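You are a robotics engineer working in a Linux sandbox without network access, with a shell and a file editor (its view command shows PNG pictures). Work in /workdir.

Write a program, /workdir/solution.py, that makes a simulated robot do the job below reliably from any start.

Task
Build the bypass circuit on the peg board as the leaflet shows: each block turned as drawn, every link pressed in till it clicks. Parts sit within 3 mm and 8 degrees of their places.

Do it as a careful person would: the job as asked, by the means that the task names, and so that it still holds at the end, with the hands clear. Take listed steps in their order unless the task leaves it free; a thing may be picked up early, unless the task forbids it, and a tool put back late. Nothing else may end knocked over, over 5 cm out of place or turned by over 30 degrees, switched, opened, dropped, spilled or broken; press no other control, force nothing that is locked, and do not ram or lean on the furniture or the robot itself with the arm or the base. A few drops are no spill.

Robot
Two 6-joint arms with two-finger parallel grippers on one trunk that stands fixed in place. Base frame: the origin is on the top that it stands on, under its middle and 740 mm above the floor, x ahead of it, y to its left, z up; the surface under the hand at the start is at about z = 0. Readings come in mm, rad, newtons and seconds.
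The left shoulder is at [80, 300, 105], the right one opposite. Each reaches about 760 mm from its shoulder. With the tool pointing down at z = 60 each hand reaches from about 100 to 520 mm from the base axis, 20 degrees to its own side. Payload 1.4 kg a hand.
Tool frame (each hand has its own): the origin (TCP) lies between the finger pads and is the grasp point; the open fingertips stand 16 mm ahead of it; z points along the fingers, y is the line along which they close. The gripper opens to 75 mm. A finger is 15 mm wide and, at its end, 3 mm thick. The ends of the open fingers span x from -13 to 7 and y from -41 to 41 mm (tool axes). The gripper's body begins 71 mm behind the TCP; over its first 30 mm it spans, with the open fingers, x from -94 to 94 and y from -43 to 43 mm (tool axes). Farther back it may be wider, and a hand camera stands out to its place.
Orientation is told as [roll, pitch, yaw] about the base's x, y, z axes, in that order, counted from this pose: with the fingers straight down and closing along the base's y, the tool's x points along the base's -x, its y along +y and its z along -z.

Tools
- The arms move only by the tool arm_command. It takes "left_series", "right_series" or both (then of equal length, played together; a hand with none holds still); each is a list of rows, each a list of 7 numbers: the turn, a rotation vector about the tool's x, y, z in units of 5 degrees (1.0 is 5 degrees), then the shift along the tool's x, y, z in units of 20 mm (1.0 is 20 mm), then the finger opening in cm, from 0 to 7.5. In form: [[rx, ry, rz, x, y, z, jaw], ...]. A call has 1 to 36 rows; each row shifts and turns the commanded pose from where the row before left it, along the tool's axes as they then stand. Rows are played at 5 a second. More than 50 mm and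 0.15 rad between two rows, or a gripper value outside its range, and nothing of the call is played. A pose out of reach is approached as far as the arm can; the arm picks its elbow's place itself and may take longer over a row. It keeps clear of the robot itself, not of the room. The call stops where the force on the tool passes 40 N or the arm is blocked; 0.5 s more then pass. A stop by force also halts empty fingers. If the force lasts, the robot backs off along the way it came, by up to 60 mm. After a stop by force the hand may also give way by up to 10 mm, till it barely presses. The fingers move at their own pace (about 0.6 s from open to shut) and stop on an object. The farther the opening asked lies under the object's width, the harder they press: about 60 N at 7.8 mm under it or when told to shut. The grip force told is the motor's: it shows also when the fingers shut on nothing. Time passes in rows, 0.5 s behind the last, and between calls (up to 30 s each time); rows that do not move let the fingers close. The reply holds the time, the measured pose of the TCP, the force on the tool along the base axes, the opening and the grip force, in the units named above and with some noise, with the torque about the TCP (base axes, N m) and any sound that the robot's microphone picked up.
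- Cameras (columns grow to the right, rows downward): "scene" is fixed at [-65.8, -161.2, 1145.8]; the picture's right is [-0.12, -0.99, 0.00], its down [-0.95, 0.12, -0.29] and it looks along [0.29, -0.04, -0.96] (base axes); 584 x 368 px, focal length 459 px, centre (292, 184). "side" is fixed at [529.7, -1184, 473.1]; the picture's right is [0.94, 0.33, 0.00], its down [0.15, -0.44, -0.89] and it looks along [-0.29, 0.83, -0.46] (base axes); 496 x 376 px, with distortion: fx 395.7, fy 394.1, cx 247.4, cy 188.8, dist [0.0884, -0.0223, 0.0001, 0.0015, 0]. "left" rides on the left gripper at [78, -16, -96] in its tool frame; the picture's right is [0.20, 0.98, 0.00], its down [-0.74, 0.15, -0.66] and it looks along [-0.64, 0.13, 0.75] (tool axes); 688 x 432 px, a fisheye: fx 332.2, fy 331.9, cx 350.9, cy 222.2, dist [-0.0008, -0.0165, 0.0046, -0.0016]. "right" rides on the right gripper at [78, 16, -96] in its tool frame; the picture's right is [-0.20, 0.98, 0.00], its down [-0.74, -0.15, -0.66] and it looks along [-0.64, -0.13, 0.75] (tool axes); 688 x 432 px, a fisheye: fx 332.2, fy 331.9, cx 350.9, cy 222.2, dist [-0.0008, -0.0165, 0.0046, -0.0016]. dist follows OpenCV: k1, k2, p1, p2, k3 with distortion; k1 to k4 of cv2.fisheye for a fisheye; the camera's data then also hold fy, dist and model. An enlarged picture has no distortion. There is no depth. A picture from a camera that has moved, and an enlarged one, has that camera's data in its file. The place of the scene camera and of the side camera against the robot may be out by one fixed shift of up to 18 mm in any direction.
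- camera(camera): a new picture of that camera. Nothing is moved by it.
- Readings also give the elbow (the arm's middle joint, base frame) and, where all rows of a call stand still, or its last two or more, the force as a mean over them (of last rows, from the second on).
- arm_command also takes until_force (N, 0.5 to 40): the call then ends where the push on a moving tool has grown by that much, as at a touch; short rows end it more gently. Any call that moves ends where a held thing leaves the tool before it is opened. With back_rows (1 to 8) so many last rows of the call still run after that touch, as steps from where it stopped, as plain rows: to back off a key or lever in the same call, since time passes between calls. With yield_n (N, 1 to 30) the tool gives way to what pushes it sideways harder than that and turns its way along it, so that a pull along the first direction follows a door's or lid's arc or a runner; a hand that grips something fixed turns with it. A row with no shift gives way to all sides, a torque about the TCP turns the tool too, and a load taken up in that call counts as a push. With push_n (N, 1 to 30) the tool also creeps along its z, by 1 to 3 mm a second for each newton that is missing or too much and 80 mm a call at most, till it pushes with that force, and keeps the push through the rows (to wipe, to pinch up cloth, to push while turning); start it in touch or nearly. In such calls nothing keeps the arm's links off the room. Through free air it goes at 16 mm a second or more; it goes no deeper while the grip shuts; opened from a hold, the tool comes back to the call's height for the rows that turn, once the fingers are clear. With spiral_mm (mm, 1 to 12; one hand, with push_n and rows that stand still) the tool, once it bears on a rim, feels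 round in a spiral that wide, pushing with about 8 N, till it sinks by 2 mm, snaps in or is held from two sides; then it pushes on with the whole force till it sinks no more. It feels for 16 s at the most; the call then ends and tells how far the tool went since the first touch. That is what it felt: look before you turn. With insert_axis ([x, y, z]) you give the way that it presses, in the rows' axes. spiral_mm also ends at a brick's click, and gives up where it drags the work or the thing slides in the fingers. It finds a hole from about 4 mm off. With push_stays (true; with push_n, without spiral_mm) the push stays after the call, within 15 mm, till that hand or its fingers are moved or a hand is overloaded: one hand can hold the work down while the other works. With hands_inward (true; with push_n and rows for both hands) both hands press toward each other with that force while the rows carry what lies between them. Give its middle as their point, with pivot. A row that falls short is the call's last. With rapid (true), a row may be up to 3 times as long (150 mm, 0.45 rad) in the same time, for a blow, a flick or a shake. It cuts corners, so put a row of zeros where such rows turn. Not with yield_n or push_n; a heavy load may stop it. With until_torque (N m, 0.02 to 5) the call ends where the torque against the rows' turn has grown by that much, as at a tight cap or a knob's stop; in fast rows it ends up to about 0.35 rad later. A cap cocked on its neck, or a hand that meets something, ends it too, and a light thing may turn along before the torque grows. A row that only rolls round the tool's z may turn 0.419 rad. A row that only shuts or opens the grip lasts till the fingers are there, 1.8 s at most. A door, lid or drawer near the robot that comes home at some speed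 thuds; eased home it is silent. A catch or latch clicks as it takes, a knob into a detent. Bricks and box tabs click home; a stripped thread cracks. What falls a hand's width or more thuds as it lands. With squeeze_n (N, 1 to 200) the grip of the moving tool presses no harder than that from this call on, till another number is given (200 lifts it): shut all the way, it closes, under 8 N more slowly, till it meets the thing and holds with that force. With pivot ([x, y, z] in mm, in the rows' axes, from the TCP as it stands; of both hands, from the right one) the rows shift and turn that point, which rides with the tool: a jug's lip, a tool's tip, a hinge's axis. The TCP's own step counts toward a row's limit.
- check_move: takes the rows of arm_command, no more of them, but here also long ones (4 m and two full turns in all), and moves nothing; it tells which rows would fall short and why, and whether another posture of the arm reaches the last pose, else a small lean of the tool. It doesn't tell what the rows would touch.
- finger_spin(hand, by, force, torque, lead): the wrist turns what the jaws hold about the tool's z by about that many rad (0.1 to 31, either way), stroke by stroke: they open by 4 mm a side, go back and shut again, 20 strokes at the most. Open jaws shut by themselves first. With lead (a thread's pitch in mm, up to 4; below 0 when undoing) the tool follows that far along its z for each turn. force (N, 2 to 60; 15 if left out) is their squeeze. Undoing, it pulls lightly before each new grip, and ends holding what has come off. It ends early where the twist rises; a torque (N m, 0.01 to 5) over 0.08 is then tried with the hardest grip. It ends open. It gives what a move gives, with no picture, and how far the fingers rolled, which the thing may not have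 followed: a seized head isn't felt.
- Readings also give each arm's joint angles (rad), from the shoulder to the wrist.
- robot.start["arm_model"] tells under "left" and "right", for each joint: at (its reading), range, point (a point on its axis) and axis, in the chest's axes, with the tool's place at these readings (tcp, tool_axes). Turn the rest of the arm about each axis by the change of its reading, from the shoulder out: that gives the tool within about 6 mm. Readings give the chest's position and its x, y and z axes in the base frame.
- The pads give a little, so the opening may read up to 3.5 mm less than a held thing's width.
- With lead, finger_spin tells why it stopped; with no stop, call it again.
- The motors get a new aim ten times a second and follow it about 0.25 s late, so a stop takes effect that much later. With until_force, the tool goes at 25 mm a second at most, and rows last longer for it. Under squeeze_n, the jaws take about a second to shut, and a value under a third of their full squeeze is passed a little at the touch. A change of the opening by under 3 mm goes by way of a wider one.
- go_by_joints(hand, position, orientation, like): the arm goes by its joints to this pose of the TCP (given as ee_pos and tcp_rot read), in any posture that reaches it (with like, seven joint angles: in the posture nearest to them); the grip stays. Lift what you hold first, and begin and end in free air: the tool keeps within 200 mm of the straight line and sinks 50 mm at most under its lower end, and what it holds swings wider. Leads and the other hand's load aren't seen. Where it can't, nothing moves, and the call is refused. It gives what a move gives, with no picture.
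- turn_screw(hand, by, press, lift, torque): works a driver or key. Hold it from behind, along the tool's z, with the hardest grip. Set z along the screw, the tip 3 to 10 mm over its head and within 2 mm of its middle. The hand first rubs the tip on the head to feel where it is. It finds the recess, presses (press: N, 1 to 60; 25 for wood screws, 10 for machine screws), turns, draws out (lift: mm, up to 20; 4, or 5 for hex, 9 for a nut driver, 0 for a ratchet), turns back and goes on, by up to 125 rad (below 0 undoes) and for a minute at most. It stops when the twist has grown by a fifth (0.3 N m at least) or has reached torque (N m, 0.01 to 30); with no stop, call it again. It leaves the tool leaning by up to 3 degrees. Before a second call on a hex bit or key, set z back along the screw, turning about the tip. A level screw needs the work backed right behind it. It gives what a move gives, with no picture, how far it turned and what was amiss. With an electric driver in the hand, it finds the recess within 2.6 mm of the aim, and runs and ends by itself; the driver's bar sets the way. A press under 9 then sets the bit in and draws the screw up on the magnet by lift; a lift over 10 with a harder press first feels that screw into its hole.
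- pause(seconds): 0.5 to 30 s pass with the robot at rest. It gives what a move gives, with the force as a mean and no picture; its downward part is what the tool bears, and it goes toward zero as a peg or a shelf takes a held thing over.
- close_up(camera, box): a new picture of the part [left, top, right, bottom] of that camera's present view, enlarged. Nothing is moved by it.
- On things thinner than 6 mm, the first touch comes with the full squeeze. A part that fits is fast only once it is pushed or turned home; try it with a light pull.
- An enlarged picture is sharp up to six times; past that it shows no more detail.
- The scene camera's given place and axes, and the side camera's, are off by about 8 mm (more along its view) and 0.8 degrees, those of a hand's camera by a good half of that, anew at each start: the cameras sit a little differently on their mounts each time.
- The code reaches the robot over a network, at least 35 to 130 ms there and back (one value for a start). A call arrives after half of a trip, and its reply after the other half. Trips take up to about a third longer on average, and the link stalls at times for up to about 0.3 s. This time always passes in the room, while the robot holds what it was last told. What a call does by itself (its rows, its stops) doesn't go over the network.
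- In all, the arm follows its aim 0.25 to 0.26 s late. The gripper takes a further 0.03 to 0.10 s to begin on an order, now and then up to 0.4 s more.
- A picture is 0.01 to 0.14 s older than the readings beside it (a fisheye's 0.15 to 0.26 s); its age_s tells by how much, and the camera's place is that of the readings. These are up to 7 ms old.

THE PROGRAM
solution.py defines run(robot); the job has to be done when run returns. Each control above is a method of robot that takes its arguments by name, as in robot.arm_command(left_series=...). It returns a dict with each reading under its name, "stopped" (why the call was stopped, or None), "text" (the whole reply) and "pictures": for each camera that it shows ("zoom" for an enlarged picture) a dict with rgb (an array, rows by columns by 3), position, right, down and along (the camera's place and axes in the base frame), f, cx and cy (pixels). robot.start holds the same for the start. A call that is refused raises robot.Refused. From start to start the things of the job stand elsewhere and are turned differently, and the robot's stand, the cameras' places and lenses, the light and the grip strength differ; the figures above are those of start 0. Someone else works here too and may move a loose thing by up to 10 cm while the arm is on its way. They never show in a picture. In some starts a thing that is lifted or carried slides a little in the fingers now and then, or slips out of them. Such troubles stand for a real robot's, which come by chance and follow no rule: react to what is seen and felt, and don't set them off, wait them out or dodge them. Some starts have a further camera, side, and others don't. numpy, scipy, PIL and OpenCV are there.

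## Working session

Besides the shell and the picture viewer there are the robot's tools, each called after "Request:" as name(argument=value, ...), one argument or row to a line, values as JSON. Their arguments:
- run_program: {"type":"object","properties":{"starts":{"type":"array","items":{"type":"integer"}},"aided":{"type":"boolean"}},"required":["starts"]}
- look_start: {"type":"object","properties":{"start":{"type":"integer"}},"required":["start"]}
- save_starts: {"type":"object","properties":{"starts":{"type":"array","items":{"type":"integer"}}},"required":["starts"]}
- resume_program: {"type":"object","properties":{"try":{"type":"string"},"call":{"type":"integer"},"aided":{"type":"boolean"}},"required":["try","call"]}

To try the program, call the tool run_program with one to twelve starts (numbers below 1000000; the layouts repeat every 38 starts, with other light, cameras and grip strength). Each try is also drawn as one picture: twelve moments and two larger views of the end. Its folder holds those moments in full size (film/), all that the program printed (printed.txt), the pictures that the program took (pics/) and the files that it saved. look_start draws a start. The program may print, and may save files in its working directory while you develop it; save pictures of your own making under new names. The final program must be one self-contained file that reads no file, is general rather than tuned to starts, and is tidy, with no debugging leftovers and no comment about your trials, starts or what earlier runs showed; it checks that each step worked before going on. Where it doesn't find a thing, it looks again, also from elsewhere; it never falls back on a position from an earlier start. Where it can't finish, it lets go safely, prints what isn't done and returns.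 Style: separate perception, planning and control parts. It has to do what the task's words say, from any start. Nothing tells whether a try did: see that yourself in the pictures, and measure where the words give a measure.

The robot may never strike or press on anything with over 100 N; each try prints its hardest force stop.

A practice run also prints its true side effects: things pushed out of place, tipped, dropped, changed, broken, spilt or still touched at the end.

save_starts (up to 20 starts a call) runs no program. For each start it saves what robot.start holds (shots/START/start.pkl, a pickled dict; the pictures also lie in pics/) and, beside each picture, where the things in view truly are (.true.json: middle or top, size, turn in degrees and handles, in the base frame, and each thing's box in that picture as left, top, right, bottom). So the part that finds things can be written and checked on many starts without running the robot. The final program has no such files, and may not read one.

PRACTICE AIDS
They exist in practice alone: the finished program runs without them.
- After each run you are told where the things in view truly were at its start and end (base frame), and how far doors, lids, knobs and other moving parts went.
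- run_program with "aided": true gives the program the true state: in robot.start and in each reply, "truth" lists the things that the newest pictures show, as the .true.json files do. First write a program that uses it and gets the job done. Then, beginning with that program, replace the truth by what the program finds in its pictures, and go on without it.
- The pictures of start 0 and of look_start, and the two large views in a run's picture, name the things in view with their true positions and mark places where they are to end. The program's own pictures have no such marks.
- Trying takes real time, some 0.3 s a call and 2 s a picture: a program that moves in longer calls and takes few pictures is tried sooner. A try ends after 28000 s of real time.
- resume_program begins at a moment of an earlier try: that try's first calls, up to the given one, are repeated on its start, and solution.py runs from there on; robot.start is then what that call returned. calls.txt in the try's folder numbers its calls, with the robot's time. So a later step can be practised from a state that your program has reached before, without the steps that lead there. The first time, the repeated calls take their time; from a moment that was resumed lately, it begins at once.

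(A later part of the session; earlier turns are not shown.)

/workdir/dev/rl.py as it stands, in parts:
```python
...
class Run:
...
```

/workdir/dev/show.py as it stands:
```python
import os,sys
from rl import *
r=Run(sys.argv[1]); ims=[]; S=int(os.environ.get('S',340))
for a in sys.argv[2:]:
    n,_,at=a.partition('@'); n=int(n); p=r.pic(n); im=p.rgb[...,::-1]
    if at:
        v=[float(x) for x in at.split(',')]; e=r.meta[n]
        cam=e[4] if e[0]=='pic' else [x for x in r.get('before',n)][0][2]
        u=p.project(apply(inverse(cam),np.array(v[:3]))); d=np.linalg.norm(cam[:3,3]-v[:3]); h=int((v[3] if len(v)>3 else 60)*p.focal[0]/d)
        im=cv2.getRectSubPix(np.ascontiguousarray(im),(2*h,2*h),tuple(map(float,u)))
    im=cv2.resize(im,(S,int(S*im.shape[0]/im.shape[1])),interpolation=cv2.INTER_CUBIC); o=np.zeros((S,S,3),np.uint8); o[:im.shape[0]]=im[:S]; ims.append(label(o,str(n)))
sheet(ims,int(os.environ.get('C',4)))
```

```bash
cd /workdir/runs; grep -nE "DROP|RECOVER|SEAT|SETDOWN|HANDOVER|NOPATH|SURVEY|FURTHER" 028_start38/out.txt | cut -c1-190 | sed -n '5,200p' | awk 'NR<75'
```

```text
63: 130  260  HANDOVER [280.   0. 200.]
68: 157  318  SETDOWN [290. -70.   0.] up
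75: 186  380  SEAT inlet block at (0, 90) on the board real 370
86: 217  423  SEAT outlet block at (0, -30) on the board real 414
97: 247  464  SEAT tee block at (0, -90) on the board real 456
108: 278  507  SEAT elbow block at (72, 30) on the board real 503
118: 306  544  DROP lift elbow block [ 317.2 -142.3   72.3]
119: 308  546  RECOVER the elbow block slipped in the right hand [(55.5, array([-111.7,  488.1,  156.3])), (0.0, array([ 316.3, -142.2,   72.5]))]
129: 328  576  SEAT elbow block at (-72, -90) on the board real 567
140: 360  621  SEAT sensor block at (-72, -30) on the board real 608
151: 392  667  SEAT coil block at (72, -30) on the board real 648
162: 426  715  SEAT elbow block at (72, -90) on the board real 690
169: 441  732   NOPATH 12.0 [-0.3  0.4  1.5  1.  -0.5 -1.3] [ 2.2 -0.1  2.2  1.2 -0.1  0.5]
170: 441  732   NOPATH 6.0 [-0.3  0.4  1.5  1.  -0.5 -1.3] [ 2.2 -0.1  2.2  1.2 -0.1  0.5]
171: 441  732   NOPATH 2.0 [-0.3  0.4  1.5  1.  -0.5 -1.3] [ 2.2 -0.1  2.2  1.2 -0.1  0.5]
172: 441  732  RECOVER the right arm has no free way [(55.5, array([-111.5,  487.8,  156.9])), (75.0, array([ 433.8, -438.6,   65.5]))]
174: 443  735   NOPATH 12.0 [-0.3  0.4  1.5  1.  -0.5 -1.3] [ 2.3  0.1  2.1  1.3 -0.2  0.4]
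175: 443  735   NOPATH 6.0 [-0.3  0.4  1.5  1.  -0.5 -1.3] [ 2.3  0.1  2.1  1.3 -0.2  0.4]
176: 443  735   NOPATH 2.0 [-0.3  0.4  1.5  1.  -0.5 -1.3] [ 2.3  0.1  2.1  1.3 -0.2  0.4]
177: 443  735  RECOVER the right arm has no free way [(55.5, array([-111.5,  487.8,  156.9])), (75.0, array([ 433.7, -438.7,   65.7]))]
179: 445  738   NOPATH 12.0 [-0.3  0.4  1.5  1.  -0.5 -1.3] [ 2.2 -0.1  2.2  1.2 -0.1  0.5]
180: 445  738   NOPATH 6.0 [-0.3  0.4  1.5  1.  -0.5 -1.3] [ 2.2 -0.1  2.2  1.2 -0.1  0.5]
181: 445  738   NOPATH 2.0 [-0.3  0.4  1.5  1.  -0.5 -1.3] [ 2.2 -0.1  2.2  1.2 -0.1  0.5]
182: 445  738  RECOVER the right arm has no free way [(55.5, array([-111.5,  487.8,  156.9])), (75.0, array([ 433.7, -438.7,   65.9]))]
184: 447  742   NOPATH 12.0 [-0.3  0.4  1.5  1.  -0.5 -1.3] [ 2.3  0.1  2.1  1.3 -0.2  0.4]
185: 447  742   NOPATH 6.0 [-0.3  0.4  1.5  1.  -0.5 -1.3] [ 2.3  0.1  2.1  1.3 -0.2  0.4]
186: 447  742   NOPATH 2.0 [-0.3  0.4  1.5  1.  -0.5 -1.3] [ 2.3  0.1  2.1  1.3 -0.2  0.4]
187: 447  742  RECOVER the right arm has no free way [(55.5, array([-111.5,  487.8,  156.9])), (75.0, array([ 433.6, -438.7,   65.9]))]
199: 470  780  RECOVER the right arm fell short [(55.5, array([-111.5,  487.8,  156.9])), (39.4, array([  80.2, -167.9,   80. ]))]
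207: 481  788  RECOVER the right arm fell short [(55.5, array([-111.5,  487.8,  156.9])), (39.4, array([  80.1, -168.2,   79.9]))]
209: 488  799  SETDOWN [ 310. -170.    0.] up
216: 512  836  SEAT elbow block at (-72, 30) on the board real 791
234: 553  900  SEAT long link at (36, 30) on the board real 835
245: 591  950  SEAT long link at (-36, 30) on the board real 875
256: 622  992  SEAT long link at (36, -90) on the board real 912
267: 655 1038  DROP board short link [ 278.  -418.5  104.2]
268: 657 1040  RECOVER the short link slipped in the right hand [(55.5, array([-111.9,  488.1,  155.7])), (0.0, array([ 278.6, -419.3,  105. ]))]
278: 677 1068  SEAT short link at (-72, -60) on the board real 980
289: 709 1113  SEAT short link at (0, -60) on the board real 1018
300: 740 1159  SETDOWN [ 210. -410.    0.] up
307: 763 1191  SEAT short link at (-72, 0) on the board real 1084
318: 793 1232  DROP board short link [ 401.9 -400.3  107.1]
319: 795 1235  RECOVER the short link slipped in the right hand [(55.5, array([-112.2,  488.1,  154.8])), (0.0, array([ 401.8, -399.7,  108.7]))]
329: 815 1268  SETDOWN [ 510. -530.    0.] up
336: 838 1301  SEAT short link at (72, -60) on the board real 1176
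350: 872 1365  RECOVER the right hand didn't get the short link [(55.5, array([-112.2,  488. ,  154.8])), (0.0, array([ 392.2, -351.8,   41. ]))]
356: 892 1400  SETDOWN [ 510. -530.    0.] up
363: 916 1436  DROP board long link [ 318.2 -472.5  109.4]
364: 918 1438  RECOVER the long link slipped in the right hand [(55.5, array([-112.2,  488. ,  154.8])), (0.0, array([ 317.8, -472.4,  109.1]))]
374: 937 1470  HANDOVER [260.   0. 140.]
376: 942 1482   NOPATH 32.0 [ 2.3  0.1  1.6  1.4 -0.  -0. ] [-1.5 -0.1  1.9  0.9  0.7 -1.1]
380: 965 1536  SETDOWN [250. -90.   0.] up
389: 995 1591  HANDOVER [330.   0. 140.]
394:1021 1649  SETDOWN [330. -10.   0.] up
401:1050 1710  SEAT long link at (-36, -90) on the board real 1516
411:1076 1746  DROP lift short link [ 552.8 -594.3   63.3]
412:1078 1748  RECOVER the short link slipped in the right hand [(72.8, array([-113.7,  490.2,  158.3])), (0.0, array([ 552.9, -594.5,   63.5]))]
422:1098 1777  SETDOWN [ 510. -550.    0.] up
429:1123 1815  DROP board short link [ 442.5 -374.7  110.9]
430:1125 1817  RECOVER the short link slipped in the right hand [(72.8, array([-113.6,  489.8,  158.4])), (0.0, array([ 442.1, -375.3,  111.1]))]
441:1147 1854  HANDOVER [260.   0. 140.]
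446:1175 1920  SETDOWN [290. -70.   0.] up
453:1204 1985  SEAT short link at (72, 0) on the board real 1765
467:1235 2038  RECOVER the right hand met something on its way [(60.8, array([-112. ,  491.2,  157.3])), (19.8, array([ 387.8, -366.3,   47.4]))]
476:1258 2099  RECOVER the right hand didn't get the short link [(60.8, array([-112.1,  491.2,  157.3])), (0.0, array([ 393.3, -356.7,   40.2]))]
483:1269 2122  RECOVER the short link isn't where it was [(60.8, array([-112.1,  491.2,  157.3])), (55.5, array([ 385.8, -339. ,   69.6]))]
490:1277 2138  RECOVER the short link isn't where it was [(60.8, array([-112.1,  491.2,  157.3])), (55.5, array([ 387.2, -325.3,   66.7]))]
497:1285 2153  RECOVER the short link isn't where it was [(60.8, array([-112.1,  491.2,  157.3])), (55.5, array([ 387.2, -335.4,   73.1]))]
505:1299 2190  RECOVER the right hand met something on its way [(60.8, array([-112.1,  491.2,  157.3])), (19.5, array([ 385. , -362.9,   47.1]))]
510:1306 2206  RECOVER the short link isn't where it was [(60.8, array([-112.1,  491.2,  157.3])), (55.5, array([ 385.3, -326.7,   66. ]))]
517:1315 2232  RECOVER the short link isn't where it was [(60.8, array([-112.1,  491.2,  157.3])), (70.7, array([ 374.3, -384. ,   62.3]))]
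525:1327 2265  RECOVER the short link isn't where it was [(60.8, array([-112.1,  491.2,  157.3])), (70.7, array([ 372. , -383.4,   66.7]))]
535:1348 2307  FURTHER 463
537:1351 2313  FURTHER 430
```

View /workdir/runs/028_start38/film.png

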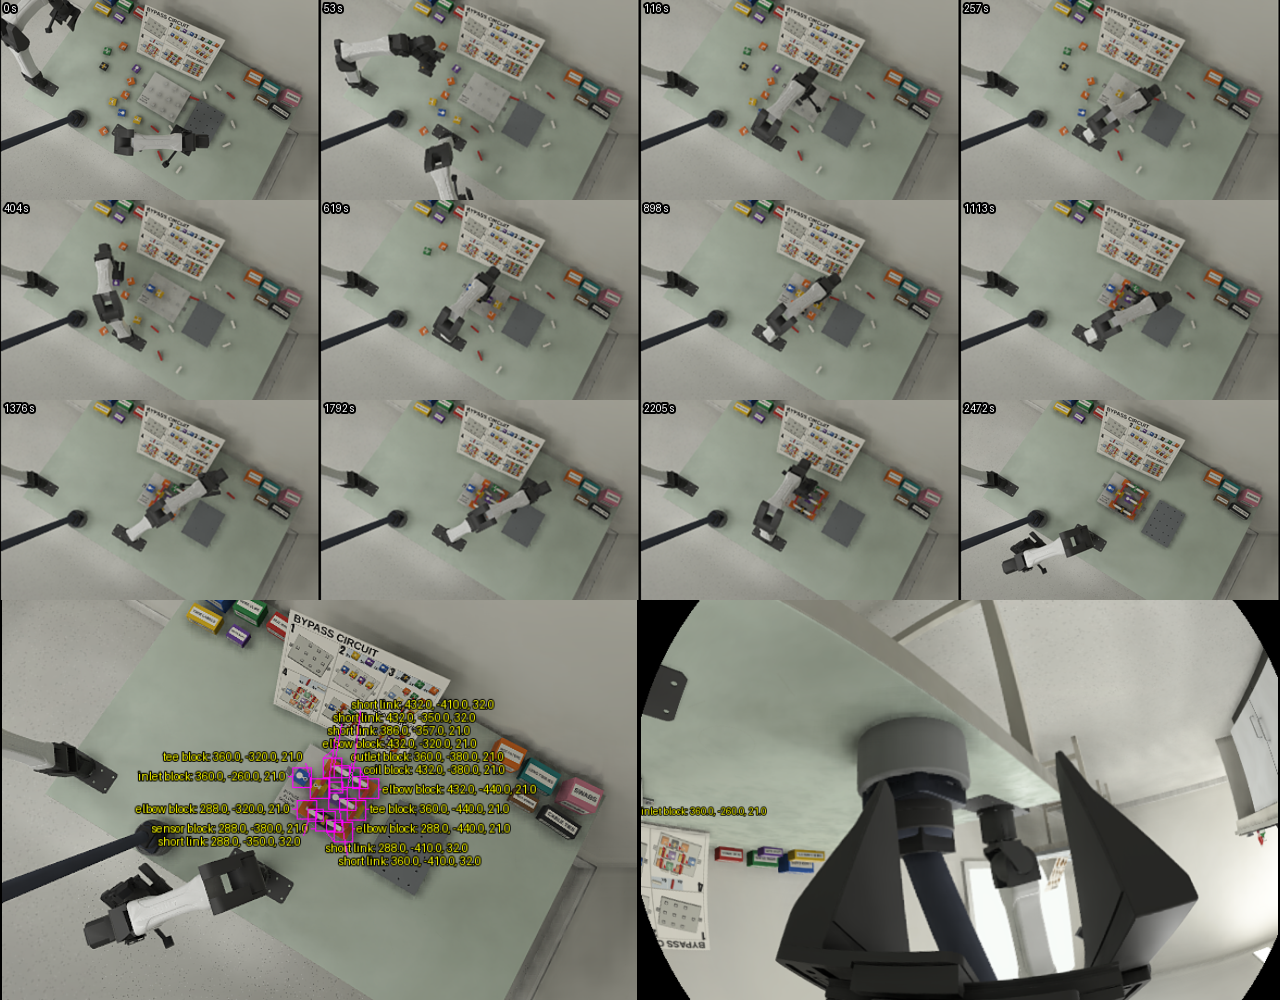

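```bash
cd /workdir/runs; sed -n '460,512p;535,560p' 028_start38/out.txt | cut -c1-170; cd ../dev; export OMP_NUM_THREADS=1; S=330 python3 show.py 028_start38 $(grep -E "parts p12[2-9]" ../runs/028_start38/out.txt | sed -E 's/.*parts p([0-9]+).*/\1@386,-357,25,50/' | head -8)
```

```text
1226 2014   parts p1226 2s sho(389,-360,18 down 83 s92)
1226 2014  plan 1s 1 ('R', 'sho(389,-360,18 down 83 s92)', 'axis', 1, 'g4.0 c15.9 care1')
1229 2021   parts p1229 4s sho(388,-363,21 down 83 s112)
1229 2021  plan 1s 1 ('R', 'sho(388,-363,21 down 83 s112)', 'axis', 1, 'g3.5 c15.2 care1')
1232 2029   parts p1232 2s sho(390,-360,18 down 83 s123)
1232 2029  plan 1s 1 ('R', 'sho(390,-360,18 down 83 s123)', 'axis', 1, 'g3.5 c15.5 care1')
1235 2038    ! stopped in row 4 (right hand): touch  10.0 [[-1.0, 0.6, 1.7]]
1235 2038  RECOVER the right hand met something on its way [(60.8, array([-112. ,  491.2,  157.3])), (19.8, array([ 387.8, -366.3,   47.4]))]
1238 2042  plan 1s 1 ('R', 'sho(390,-360,18 down 83 s123)', 'axis', 1, 'g4.0 c16.6 care1')
1242 2053   parts p1242 2s sho(391,-352,24 down 82 s68)
1242 2053  plan 0s 1 ('R', 'sho(391,-352,24 down 82 s68)', 'axis', 1, 'g2.5 c14.2 care0')
1246 2065   parts p1246 4s sho(389,-360,18 down 84 s98)
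1246 2065  plan 1s 1 ('R', 'sho(389,-360,18 down 84 s98)', 'axis', 1, 'g4.0 c16.8 care1')
1250 2079   parts p1250 3s sho(391,-352,24 down 82 s71)
1250 2079  plan 0s 1 ('R', 'sho(391,-352,24 down 82 s71)', 'axis', 1, 'g2.5 c14.2 care0')
1257 2098   grip off [-0.3 -0.1  0.2  0.2  0.3  0.6]
1258 2099  RECOVER the right hand didn't get the short link [(60.8, array([-112.1,  491.2,  157.3])), (0.0, array([ 393.3, -356.7,   40.2]))]
1262 2104  plan 0s 1 ('R', 'sho(391,-352,24 down 82 s71)', 'axis', 1, 'g4.0 c15.4 care0')
1266 2114   parts p1266 3s sho(386,-359,18 down 91 s58)
1266 2114  plan 1s 1 ('R', 'sho(386,-359,18 down 91 s58)', 'axis', 1, 'g4.0 c15.4 care1')
1269 2122   parts p1269 3s
1269 2122  LOSE sho(386,-359,18 down 91 s58)
1269 2122   forget sho(386,-359,18 down 91 s58)
1269 2122  RECOVER the short link isn't where it was [(60.8, array([-112.1,  491.2,  157.3])), (55.5, array([ 385.8, -339. ,   69.6]))]
1271 2127  INSPECT [ 385.8 -358.7   17.6]
1274 2130   parts p1274 4s sho(387,-358,18 down 90 s149)
1274 2130  plan 1s 1 ('R', 'sho(387,-358,18 down 90 s149)', 'axis', 1, 'g5.5 c17.5 care1')
1277 2138   parts p1277 2s
1277 2138  LOSE sho(387,-358,18 down 90 s149)
1277 2138   forget sho(387,-358,18 down 90 s149)
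1277 2138  RECOVER the short link isn't where it was [(60.8, array([-112.1,  491.2,  157.3])), (55.5, array([ 387.2, -325.3,   66.7]))]
1279 2143  INSPECT [ 387.2 -358.3   18.4]
1282 2146   parts p1282 3s sho(387,-358,18 down 90 s127)
1282 2146  plan 1s 1 ('R', 'sho(387,-358,18 down 90 s127)', 'axis', 1, 'g4.0 c18.6 care1')
1285 2153   parts p1285 3s
1285 2153  LOSE sho(387,-358,18 down 90 s127)
1285 2153   forget sho(387,-358,18 down 90 s127)
1285 2153  RECOVER the short link isn't where it was [(60.8, array([-112.1,  491.2,  157.3])), (55.5, array([ 387.2, -335.4,   73.1]))]
1287 2158  INSPECT [ 386.9 -358.2   17.8]
1290 2161   parts p1290 4s
1293 2170   parts p1293 4s sho(386,-358,18 down 90 s94)
1293 2170  plan 1s 1 ('R', 'sho(386,-358,18 down 90 s94)', 'axis', 1, 'g3.5 c19.4 care1')
1296 2182   parts p1296 3s sho(386,-359,17 down 91 s93)
1296 2182  plan 1s 1 ('R', 'sho(386,-359,17 down 91 s93)', 'axis', 1, 'g5.5 c20.1 care1')
1299 2190    ! stopped in row 4 (right hand): touch  10.0 [[-0.5, 0.0, 4.3]]
1299 2190  RECOVER the right hand met something on its way [(60.8, array([-112.1,  491.2,  157.3])), (19.5, array([ 385. , -362.9,   47.1]))]
1302 2194  plan 2s 1 ('R', 'sho(386,-359,17 down 91 s93)', 'axis', 1, 'g5.5 c21.1 care1')
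1306 2206   parts p1306 2s
1306 2206  LOSE sho(386,-359,17 down 91 s93)
1306 2206   forget sho(386,-359,17 down 91 s93)
1306 2206  RECOVER the short link isn't where it was [(60.8, array([-112.1,  491.2,  157.3])), (55.5, array([ 385.3, -326.7,   66. ]))]
1308 2210  INSPECT [ 386.3 -358.6   17.5]
1311 2214   parts p1311 4s sho(387,-358,18 down 91 s143)
1348 2307  FURTHER 463
1351 2313   parts p1351 3s
1351 2313  FURTHER 430
1354 2319   parts p1354 4s
1354 2319  SURVEY
1366 2330   locate 0.83 [  -0.    -0.     0.1  348.4 -620.7    0. ]
1366 2330   locate 0.99 [   0.1    0.2    6.   535.3 -278.3   -1.4]
1366 2330   parts p1366 4s
1366 2330  INSPECT [518.2 -96.8   5.5]
1371 2355   parts p1371 0s
1374 2360   parts p1374 1s
1374 2360  INSPECT [ 555.5 -464.8    6. ]
1378 2369   parts p1378 0s
1381 2374   parts p1381 0s
1381 2374  INSPECT [ 264.  -273.5    6. ]
1384 2381   parts p1384 3s
1387 2388   parts p1387 1s
1387 2388  INSPECT [ 534.1 -258.4    6. ]
1390 2394   parts p1390 1s
1393 2399   parts p1393 1s
1393 2399  INSPECT [ 265.8 -256.8   24.5]
1396 2404   parts p1396 2s
1399 2412   parts p1399 3s
1399 2412  INSPECT [-55.3  -5.4  12.4]
1403 2424   parts p1403 0s
1406 2430   parts p1406 0s
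```

View /tmp/o.png

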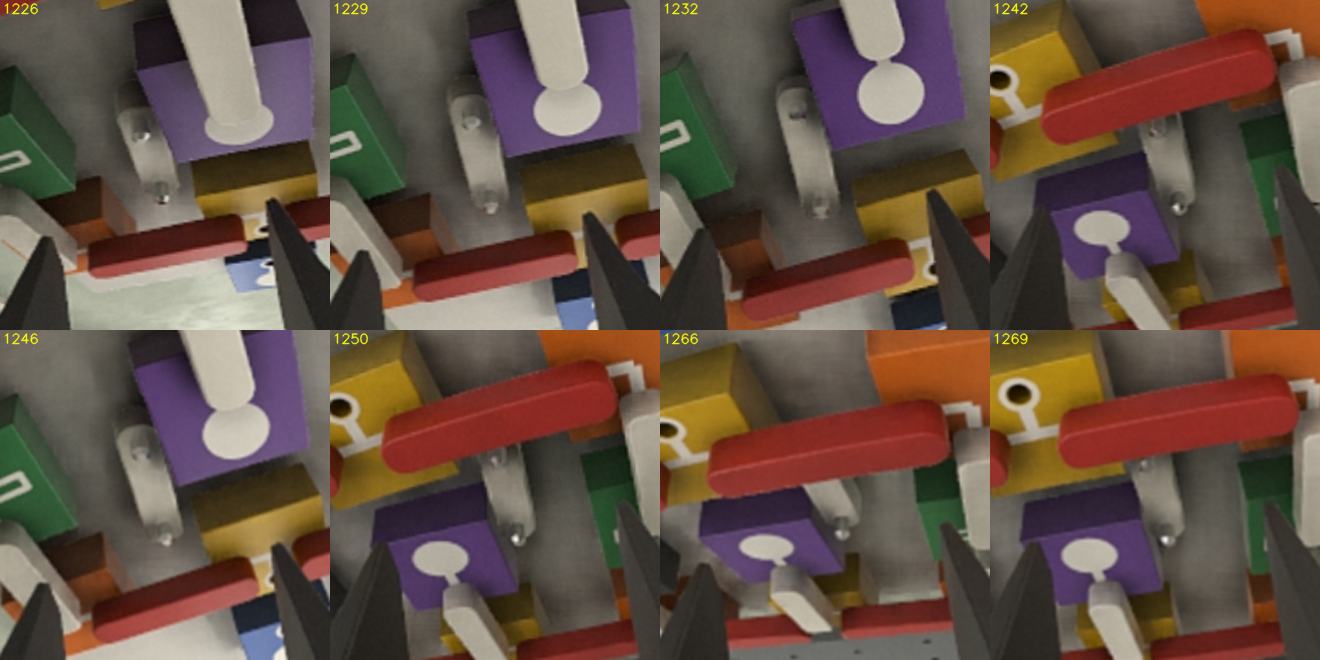

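```bash
cd /workdir/runs; grep -nE -B3 "met something" 028_start79/out.txt | grep -E "plan|RECOVER|stopped" | cut -c1-200;  grep -nE "DROP" 028_start79/out.txt | cut -c1-120; tail -12 028_start38/out.txt | cut -c1-170; cd ../dev; export OMP_NUM_THREADS=1; S=330 python3 show.py 028_start79 $(grep -E -B4 "met something" ../runs/028_start79/out.txt | grep -E "parts p" | sed -E 's/.*parts p([0-9]+) [0-9]+s [a-z]+\(([-0-9]+),([-0-9]+),([-0-9]+).*/\1@\2,\3,\4,50/' | head -8)
```

```text
384-1070 1857  plan 0s 1 ('R', 'sho(119,-293,7 lie 143 s155)', 'axis', 2, 'g5.2 c17.0 care2')
385-1074 1863    ! stopped in row 2 (right hand): touch  10.0 [[1.9, -0.3, 2.5]]
386:1074 1863  RECOVER the right hand met something on its way [(74.9, array([-107.7,  486.2,  158.1])), (30.8, array([ 125.9, -288.4,   24.8]))]
389-1080 1874  plan 1s 1 ('R', 'sho(119,-293,7 lie 143 s158)', 'axis', 2, 'g5.2 c20.2 care2')
390-1084 1881    ! stopped in row 3 (right hand): touch  10.0 [[3.9, 0.1, 3.9]]
391:1084 1881  RECOVER the right hand met something on its way [(74.9, array([-107.6,  486.2,  158.1])), (30.8, array([ 126.2, -287.5,   24.9]))]
444-1250 2213  plan 2s 1 ('R', 'sho(318,108,18 down 69 s149)', 'axis', 1, 'g3.5 c16.8 care3')
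445-1254 2226    ! stopped in row 4 (right hand): touch  10.0 [[-0.3, -1.3, -1.5]]
446:1254 2226  RECOVER the right hand met something on its way [(59.8, array([-107.2,  486.3,  157.1])), (34.6, array([314.9, 105.1,  41.9]))]
453-1277 2318  plan 2s 1 ('R', 'sho(318,107,18 down 69 s124)', 'axis', 1, 'g3.5 c17.2 care3')
454-1281 2331    ! stopped in row 4 (right hand): touch  10.0 [[-0.5, -1.2, 5.7]]
455:1281 2331  RECOVER the right hand met something on its way [(59.8, array([-106.5,  484.2,  155.2])), (27.6, array([314.2,  92.5,  43.9]))]
462-1297 2389  plan 5s 1 ('L', 'sho(320,110,17 down 70 s112)', 'axis', 1, 'g4.5 c17.6 care3')
463-1299 2398    ! stopped in row 4 (left hand): touch  10.0 [[-1.7, 0.4, 3.1]]
464:1299 2398  RECOVER the left hand met something on its way [(23.8, array([307.4, 108.1,  52.1])), (27.6, array([-107.4, -484.4,  157.3]))]
471-1323 2491  plan 5s 1 ('L', 'sho(320,109,18 down 69 s150)', 'axis', 1, 'g3.5 c17.0 care3')
472-1326 2503    ! stopped in row 4 (left hand): touch  10.0 [[-0.8, 0.8, 4.6]]
473:1326 2503  RECOVER the left hand met something on its way [(34.6, array([326.3, 115.5,  48. ])), (59.8, array([-106.1, -486.8,  155.1]))]
480-1347 2577  plan 5s 1 ('L', 'sho(319,109,18 down 69 s131)', 'axis', 1, 'g3.0 c16.9 care3')
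481-1350 2589    ! stopped in row 4 (left hand): touch  10.0 [[-2.1, 0.4, 5.6]]
482:1350 2589  RECOVER the left hand met something on its way [(34.6, array([321.1, 111.4,  45.5])), (55.6, array([-106.2, -485.3,  156.4]))]
485-1356 2606  plan 8s 1 ('L', 'sho(319,109,18 down 69 s127)', 'axis', 1, 'g4.5 c18.1 care3')
486-1359 2620    ! stopped in row 3 (left hand): touch  10.0 [[-1.7, 2.0, 4.7]]
487:1359 2620  RECOVER the left hand met something on its way [(23.8, array([315.1, 116.3,  42. ])), (55.6, array([-106.2, -485.2,  156.4]))]
53: 131  276  DROP board tee block [340.9 177.1  76.8]
64: 154  319  DROP board tee block [315.8 164.5  77.6]
88: 212  408  DROP board outlet block [353.5 122.8  69.8]
121: 294  524  DROP board elbow block [426.7  57.   71.5]
256: 663 1107  DROP board long link [310.9 173.7  83.8]
267: 691 1169  DROP board long link [344.  168.8 103.4]
306: 829 1414  DROP board short link [307.1 176.1  93.9]
409:1144 1994  DROP lift short link [187.9  78.   85.3]
1432 2466   NOPATH 6.0 [ 2.5 -0.2  2.1  1.  -0.6 -1.2] [-0.1 -0.2  2.1  1.2 -0.   1.3]
1432 2466   NOPATH 2.0 [ 2.5 -0.2  2.1  1.  -0.6 -1.2] [-0.1 -0.2  2.1  1.2 -0.   1.3]
1432 2466  RECOVER the right arm has no free way [(60.8, array([-112.1,  491.2,  157.3])), (74.7, array([-107.3,  -97.9,   99.1]))]
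1434 2469  SURVEY
1434 2469   NOPATH 20.0 [ 2.5 -0.2  2.1  1.  -0.6 -1.2] [-2.3  0.1  1.6  1.4  0.   0. ]
1434 2469   NOPATH 10.0 [ 2.5 -0.2  2.1  1.  -0.6 -1.2] [-2.3  0.1  1.6  1.4  0.   0. ]
1434 2469   NOPATH 2.0 [ 2.5 -0.2  2.1  1.  -0.6 -1.2] [-2.3  0.1  1.6  1.4  0.   0. ]
1434 2469  RECOVER the right arm has no free way [(60.8, array([-112.1,  491.2,  157.3])), (74.7, array([-107.3,  -97.9,   99.1]))]
1436 2472   NOPATH 20.0 [ 2.5 -0.2  2.1  1.  -0.6 -1.2] [-2.3  0.1  1.6  1.4  0.   0. ]
1436 2472   NOPATH 10.0 [ 2.5 -0.2  2.1  1.  -0.6 -1.2] [-2.3  0.1  1.6  1.4  0.   0. ]
1436 2472   NOPATH 2.0 [ 2.5 -0.2  2.1  1.  -0.6 -1.2] [-2.3  0.1  1.6  1.4  0.   0. ]
1436 2472  END real 2204
```

View /tmp/o.png

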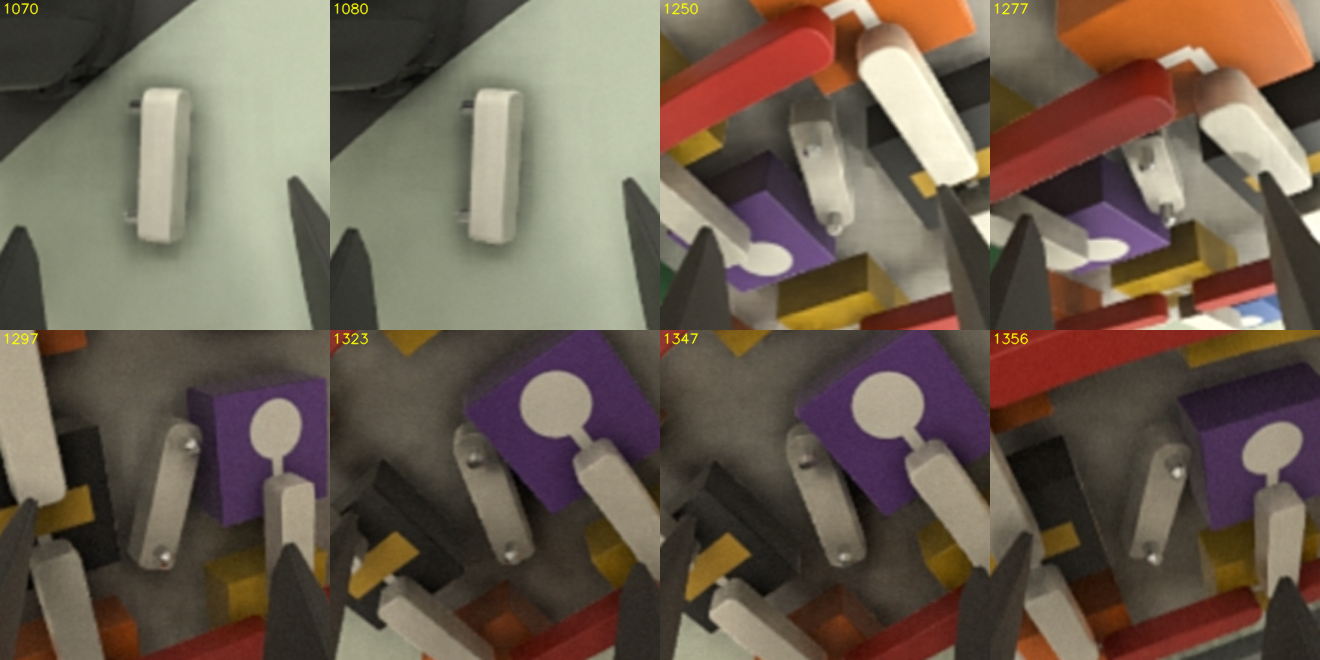

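```bash
cd /workdir/runs; grep -B32 -A16 "didn't go in" 028_start45/out.txt | grep -vE " board p" | cut -c1-200; cd ../dev; export OMP_NUM_THREADS=1; cat > t4.py <<'EOF'
from rl import *
import os
cases=[]
for d in sorted(glob.glob('/workdir/runs/02[3-9]*')):
    if not os.path.exists(d+'/log.pkl'): continue
    r=Run(d[14:]); snap=None; seen=[]
    for e in r.log:
        if e[0]=='before': snap=e[5]
        if e[0]=='nopath' and snap is not None:
            key=np.r_[e[2],e[3],e[4]]
            for s in seen:
                if np.abs(s[0]-key).max()<.02: s[1]+=1; break
            else: seen.append([key,1,e,snap])
    for key,c,e,snap in seen:
        if c>=3: cases.append((d[14:],e,snap)); print(d[14:],c,e[2],e[3],e[4],e[5])
pickle.dump(cases,open('/tmp/nopath.pkl','wb'))
EOF
python3 t4.py | cut -c1-140
```

```text
 973 1668   parts p973 1s sho(334,-429,13 up 70 s179)
 973 1668  plan 0s 1 ('R', 'sho(334,-429,13 up 70 s179)', 'axis', 1, 'g0.5 c1.9 care0')
 978 1676   grip off [-0.1 -0.2 -0.2 -0.6  0.8 -0.2]
 983 1680   load p982 10.9 new [ 0.7  1.1  0.2 -2.3  0.5 -0.7]
 985 1690  SEAT short link at (0, 60) on the board real 1516
 990 1693   load p989 10.9 m [ 0.  0. -0.  0. -0.  0.]
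1009 1715   push from [-0.6 -0.  11.7] [-0.1 -0.1 -0. ] [ 0.  0. 11.  0.  1.]
1012 1720   pushed True [-0.7 -0.2  0.6] 7.5/0.9/1N 3.5/0.4/0N 0.6/0.7/5N [0. 0. 0. 0. 1.]
1017 1726  plan 0s 6 ('R', 'sho(118,-95,12 up 150 s132)', 'axis', 1, 'g0.5 c2.8 care0')
1020 1732   parts p1020 1s sho(49,-140,13 up 104 s154) sho(118,-95,12 up 150 s147)
1020 1732  plan 0s 1 ('R', 'sho(118,-95,12 up 150 s147)', 'axis', 1, 'g0.5 c1.9 care0')
1025 1739   grip off [-0.  -0.1  0.   0.9  0.6  0.1]
1030 1743   load p1029 10.9 new [ 0.3 -0.9  0.3 -1.3 -0.2  1.9]
1031 1748  SEAT short link at (0, -60) on the board real 1572
1036 1752   load p1035 10.9 m [-0. -0. -0.  0. -0. -0.]
1039 1756   push from [ 0.1 -0.2  9.5] [0.2 0.  0.1] [ 0. -3. 11.  0.  2.]
1043 1761   pushed False h7.5 [0.1 0.1 3.4] 5.3/0.2/6N 4.3/0.4/9N 4.3/0.2/11N 3.4/0.1/20N [ 0. -2.  7.  0.  2.]
1049 1766   load p1048 10.9 m [-0.  0. -0.  0. -0. -0.]
1054 1772   push from [-0.2 -0.7  7.8] [-0.   0.3  0.2] [-1. -4. 10. -1.  2.]
1057 1776   pushed False h7.0 [0.2 0.1 3.4] 5.6/0.5/6N 4.1/0.4/13N 3.5/0.3/18N [ 0. -3.  7.  0.  2.]
1063 1781   load p1062 10.9 m [-0. -0. -0.  0. -0. -0.]
1067 1786   push from [-0.1 -0.  10.4] [0.1 0.3 0.1] [ 0. -2. 12.  0.  1.]
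1070 1791   pushed False h7.0 [ 0.7 -0.3  3.4] 5.3/1.7/5N 4.6/1.5/13N 3.5/1.0/18N [ 1. -2.  7. -1.  1.]
1076 1796   load p1075 10.9 m [-0. -0. -0.  0. -0. -0.]
1080 1801   push from [-0.7  0.8  9. ] [-0.1 -0.   0.2] [-1. -2. 10.  0.  1.]
1083 1805   pushed False h6.6 [ 0.3 -0.2  3. ] 5.7/1.1/4N 4.2/0.7/10N 3.0/0.6/18N [ 0. -1.  7.  0.  1.]
1084 1807  RECOVER the short link at (0, -60) on the board didn't go in [(28.2, array([-105.6,  483. ,  152.9])), (10.9, array([313.3, -63.9,  76.7]))]
1089 1810   load p1088 10.9 m [-0.6  0.8 -0.1  0.8  0.1 -1.5]
1090 1816  SETDOWN [150. -70.   0.] up
1093 1817   load p1092 10.9 m [-0.  0.  0. -0.  0.  0.]
1099 1826  CHECKALL
1102 1831  INSPECT [311.9 -57.7  23. ]
1105 1834   parts p1105 3s sho(351,70,18 down 30 s202) lon(468,-108,8 lie 58 s168)
1108 1842   parts p1108 5s lon(463,-104,11 up 53 s178) sho(352,71,18 down 30 s109)
1108 1842  plan 0s 7 ('R', 'lon(463,-104,11 up 53 s178)', 'axis', 1, 'g0.5 c1.2 care0')
1111 1852   parts p1111 2s lon(461,-106,13 up 53 s179)
1111 1852  plan 0s 1 ('R', 'lon(461,-106,13 up 53 s179)', 'axis', 1, 'g0.0 c0.7 care0')
1114 1856   parts p1114 2s lon(461,-105,14 up 54 s192)
1114 1856  plan 0s 1 ('R', 'lon(461,-105,14 up 54 s192)', 'axis', 1, 'g0.0 c0.6 care0')
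1119 1864   grip off [-0.2 -0.2 -0.3 -1.3  0.2 -0.7]
1124 1869   load p1123 10.9 new [ 1.3 -2.7 -0.  -0.2  0.5  0.8]
1125 1874  SEAT long link at (-36, 30) on the board real 1707
028_start38 6 -1 [-0.25  0.42  1.55  1.04 -0.49 -1.28] [ 2.22 -0.08  2.25  1.18 -0.12  0.5 ] 75.0
028_start38 6 -1 [-0.25  0.42  1.55  1.04 -0.49 -1.28] [ 2.29  0.15  2.13  1.27 -0.19  0.4 ] 75.0
028_start38 3 -1 [ 2.47 -0.18  2.11  1.   -0.57 -1.22] [ 0.41  0.72  0.99  1.21 -0.22 -0.77] 75.0
028_start38 3 -1 [ 2.47 -0.18  2.11  1.   -0.57 -1.22] [ 0.    0.19  1.76  1.2  -0.    1.17] 75.0
028_start38 3 -1 [ 2.47 -0.18  2.11  1.   -0.57 -1.22] [-0.49  0.14  1.81  1.19 -0.    1.28] 75.0
028_start38 3 -1 [ 2.47 -0.18  2.11  1.01 -0.57 -1.22] [-0.04  0.59  1.19  1.36 -0.    1.22] 75.0
028_start38 3 -1 [ 2.47 -0.18  2.11  1.01 -0.57 -1.22] [ 0.08 -0.04  2.    1.18 -0.    1.1 ] 75.0
028_start38 3 -1 [ 2.47 -0.18  2.11  1.01 -0.57 -1.22] [-1.63  0.87  0.74  1.23 -0.1  -0.32] 75.0
028_start38 3 -1 [ 2.47 -0.18  2.11  1.01 -0.57 -1.22] [-0.26  0.67  1.09  1.11 -0.16 -0.51] 75.0
028_start38 3 -1 [ 2.47 -0.18  2.11  1.01 -0.57 -1.22] [ 0.18  0.28  1.64  1.22 -0.    1.  ] 75.0
028_start38 3 -1 [ 2.47 -0.18  2.11  1.01 -0.57 -1.22] [-0.51  0.94  0.71  1.1   0.45  0.81] 75.0
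028_start38 3 -1 [ 2.47 -0.18  2.11  1.01 -0.57 -1.22] [-0.32  0.17  1.77  1.2  -0.    1.5 ] 75.0
028_start38 3 -1 [ 2.47 -0.18  2.11  1.01 -0.57 -1.22] [-0.19  0.62  1.14  1.38 -0.    1.36] 75.0
028_start38 3 -1 [ 2.47 -0.18  2.11  1.01 -0.57 -1.22] [-0.99  0.91  0.66  1.06 -0.31 -0.5 ] 75.0
028_start38 3 -1 [ 2.47 -0.18  2.11  1.01 -0.57 -1.22] [-1.26  0.81  0.97  0.79 -0.17 -0.26] 75.0
028_start38 3 -1 [ 2.47 -0.18  2.11  1.01 -0.57 -1.22] [-0.08 -0.19  2.13  1.2  -0.    1.26] 75.0
028_start38 6 -1 [ 2.47 -0.18  2.11  1.01 -0.57 -1.22] [-2.3   0.1   1.6   1.44  0.    0.  ] 75.0
```

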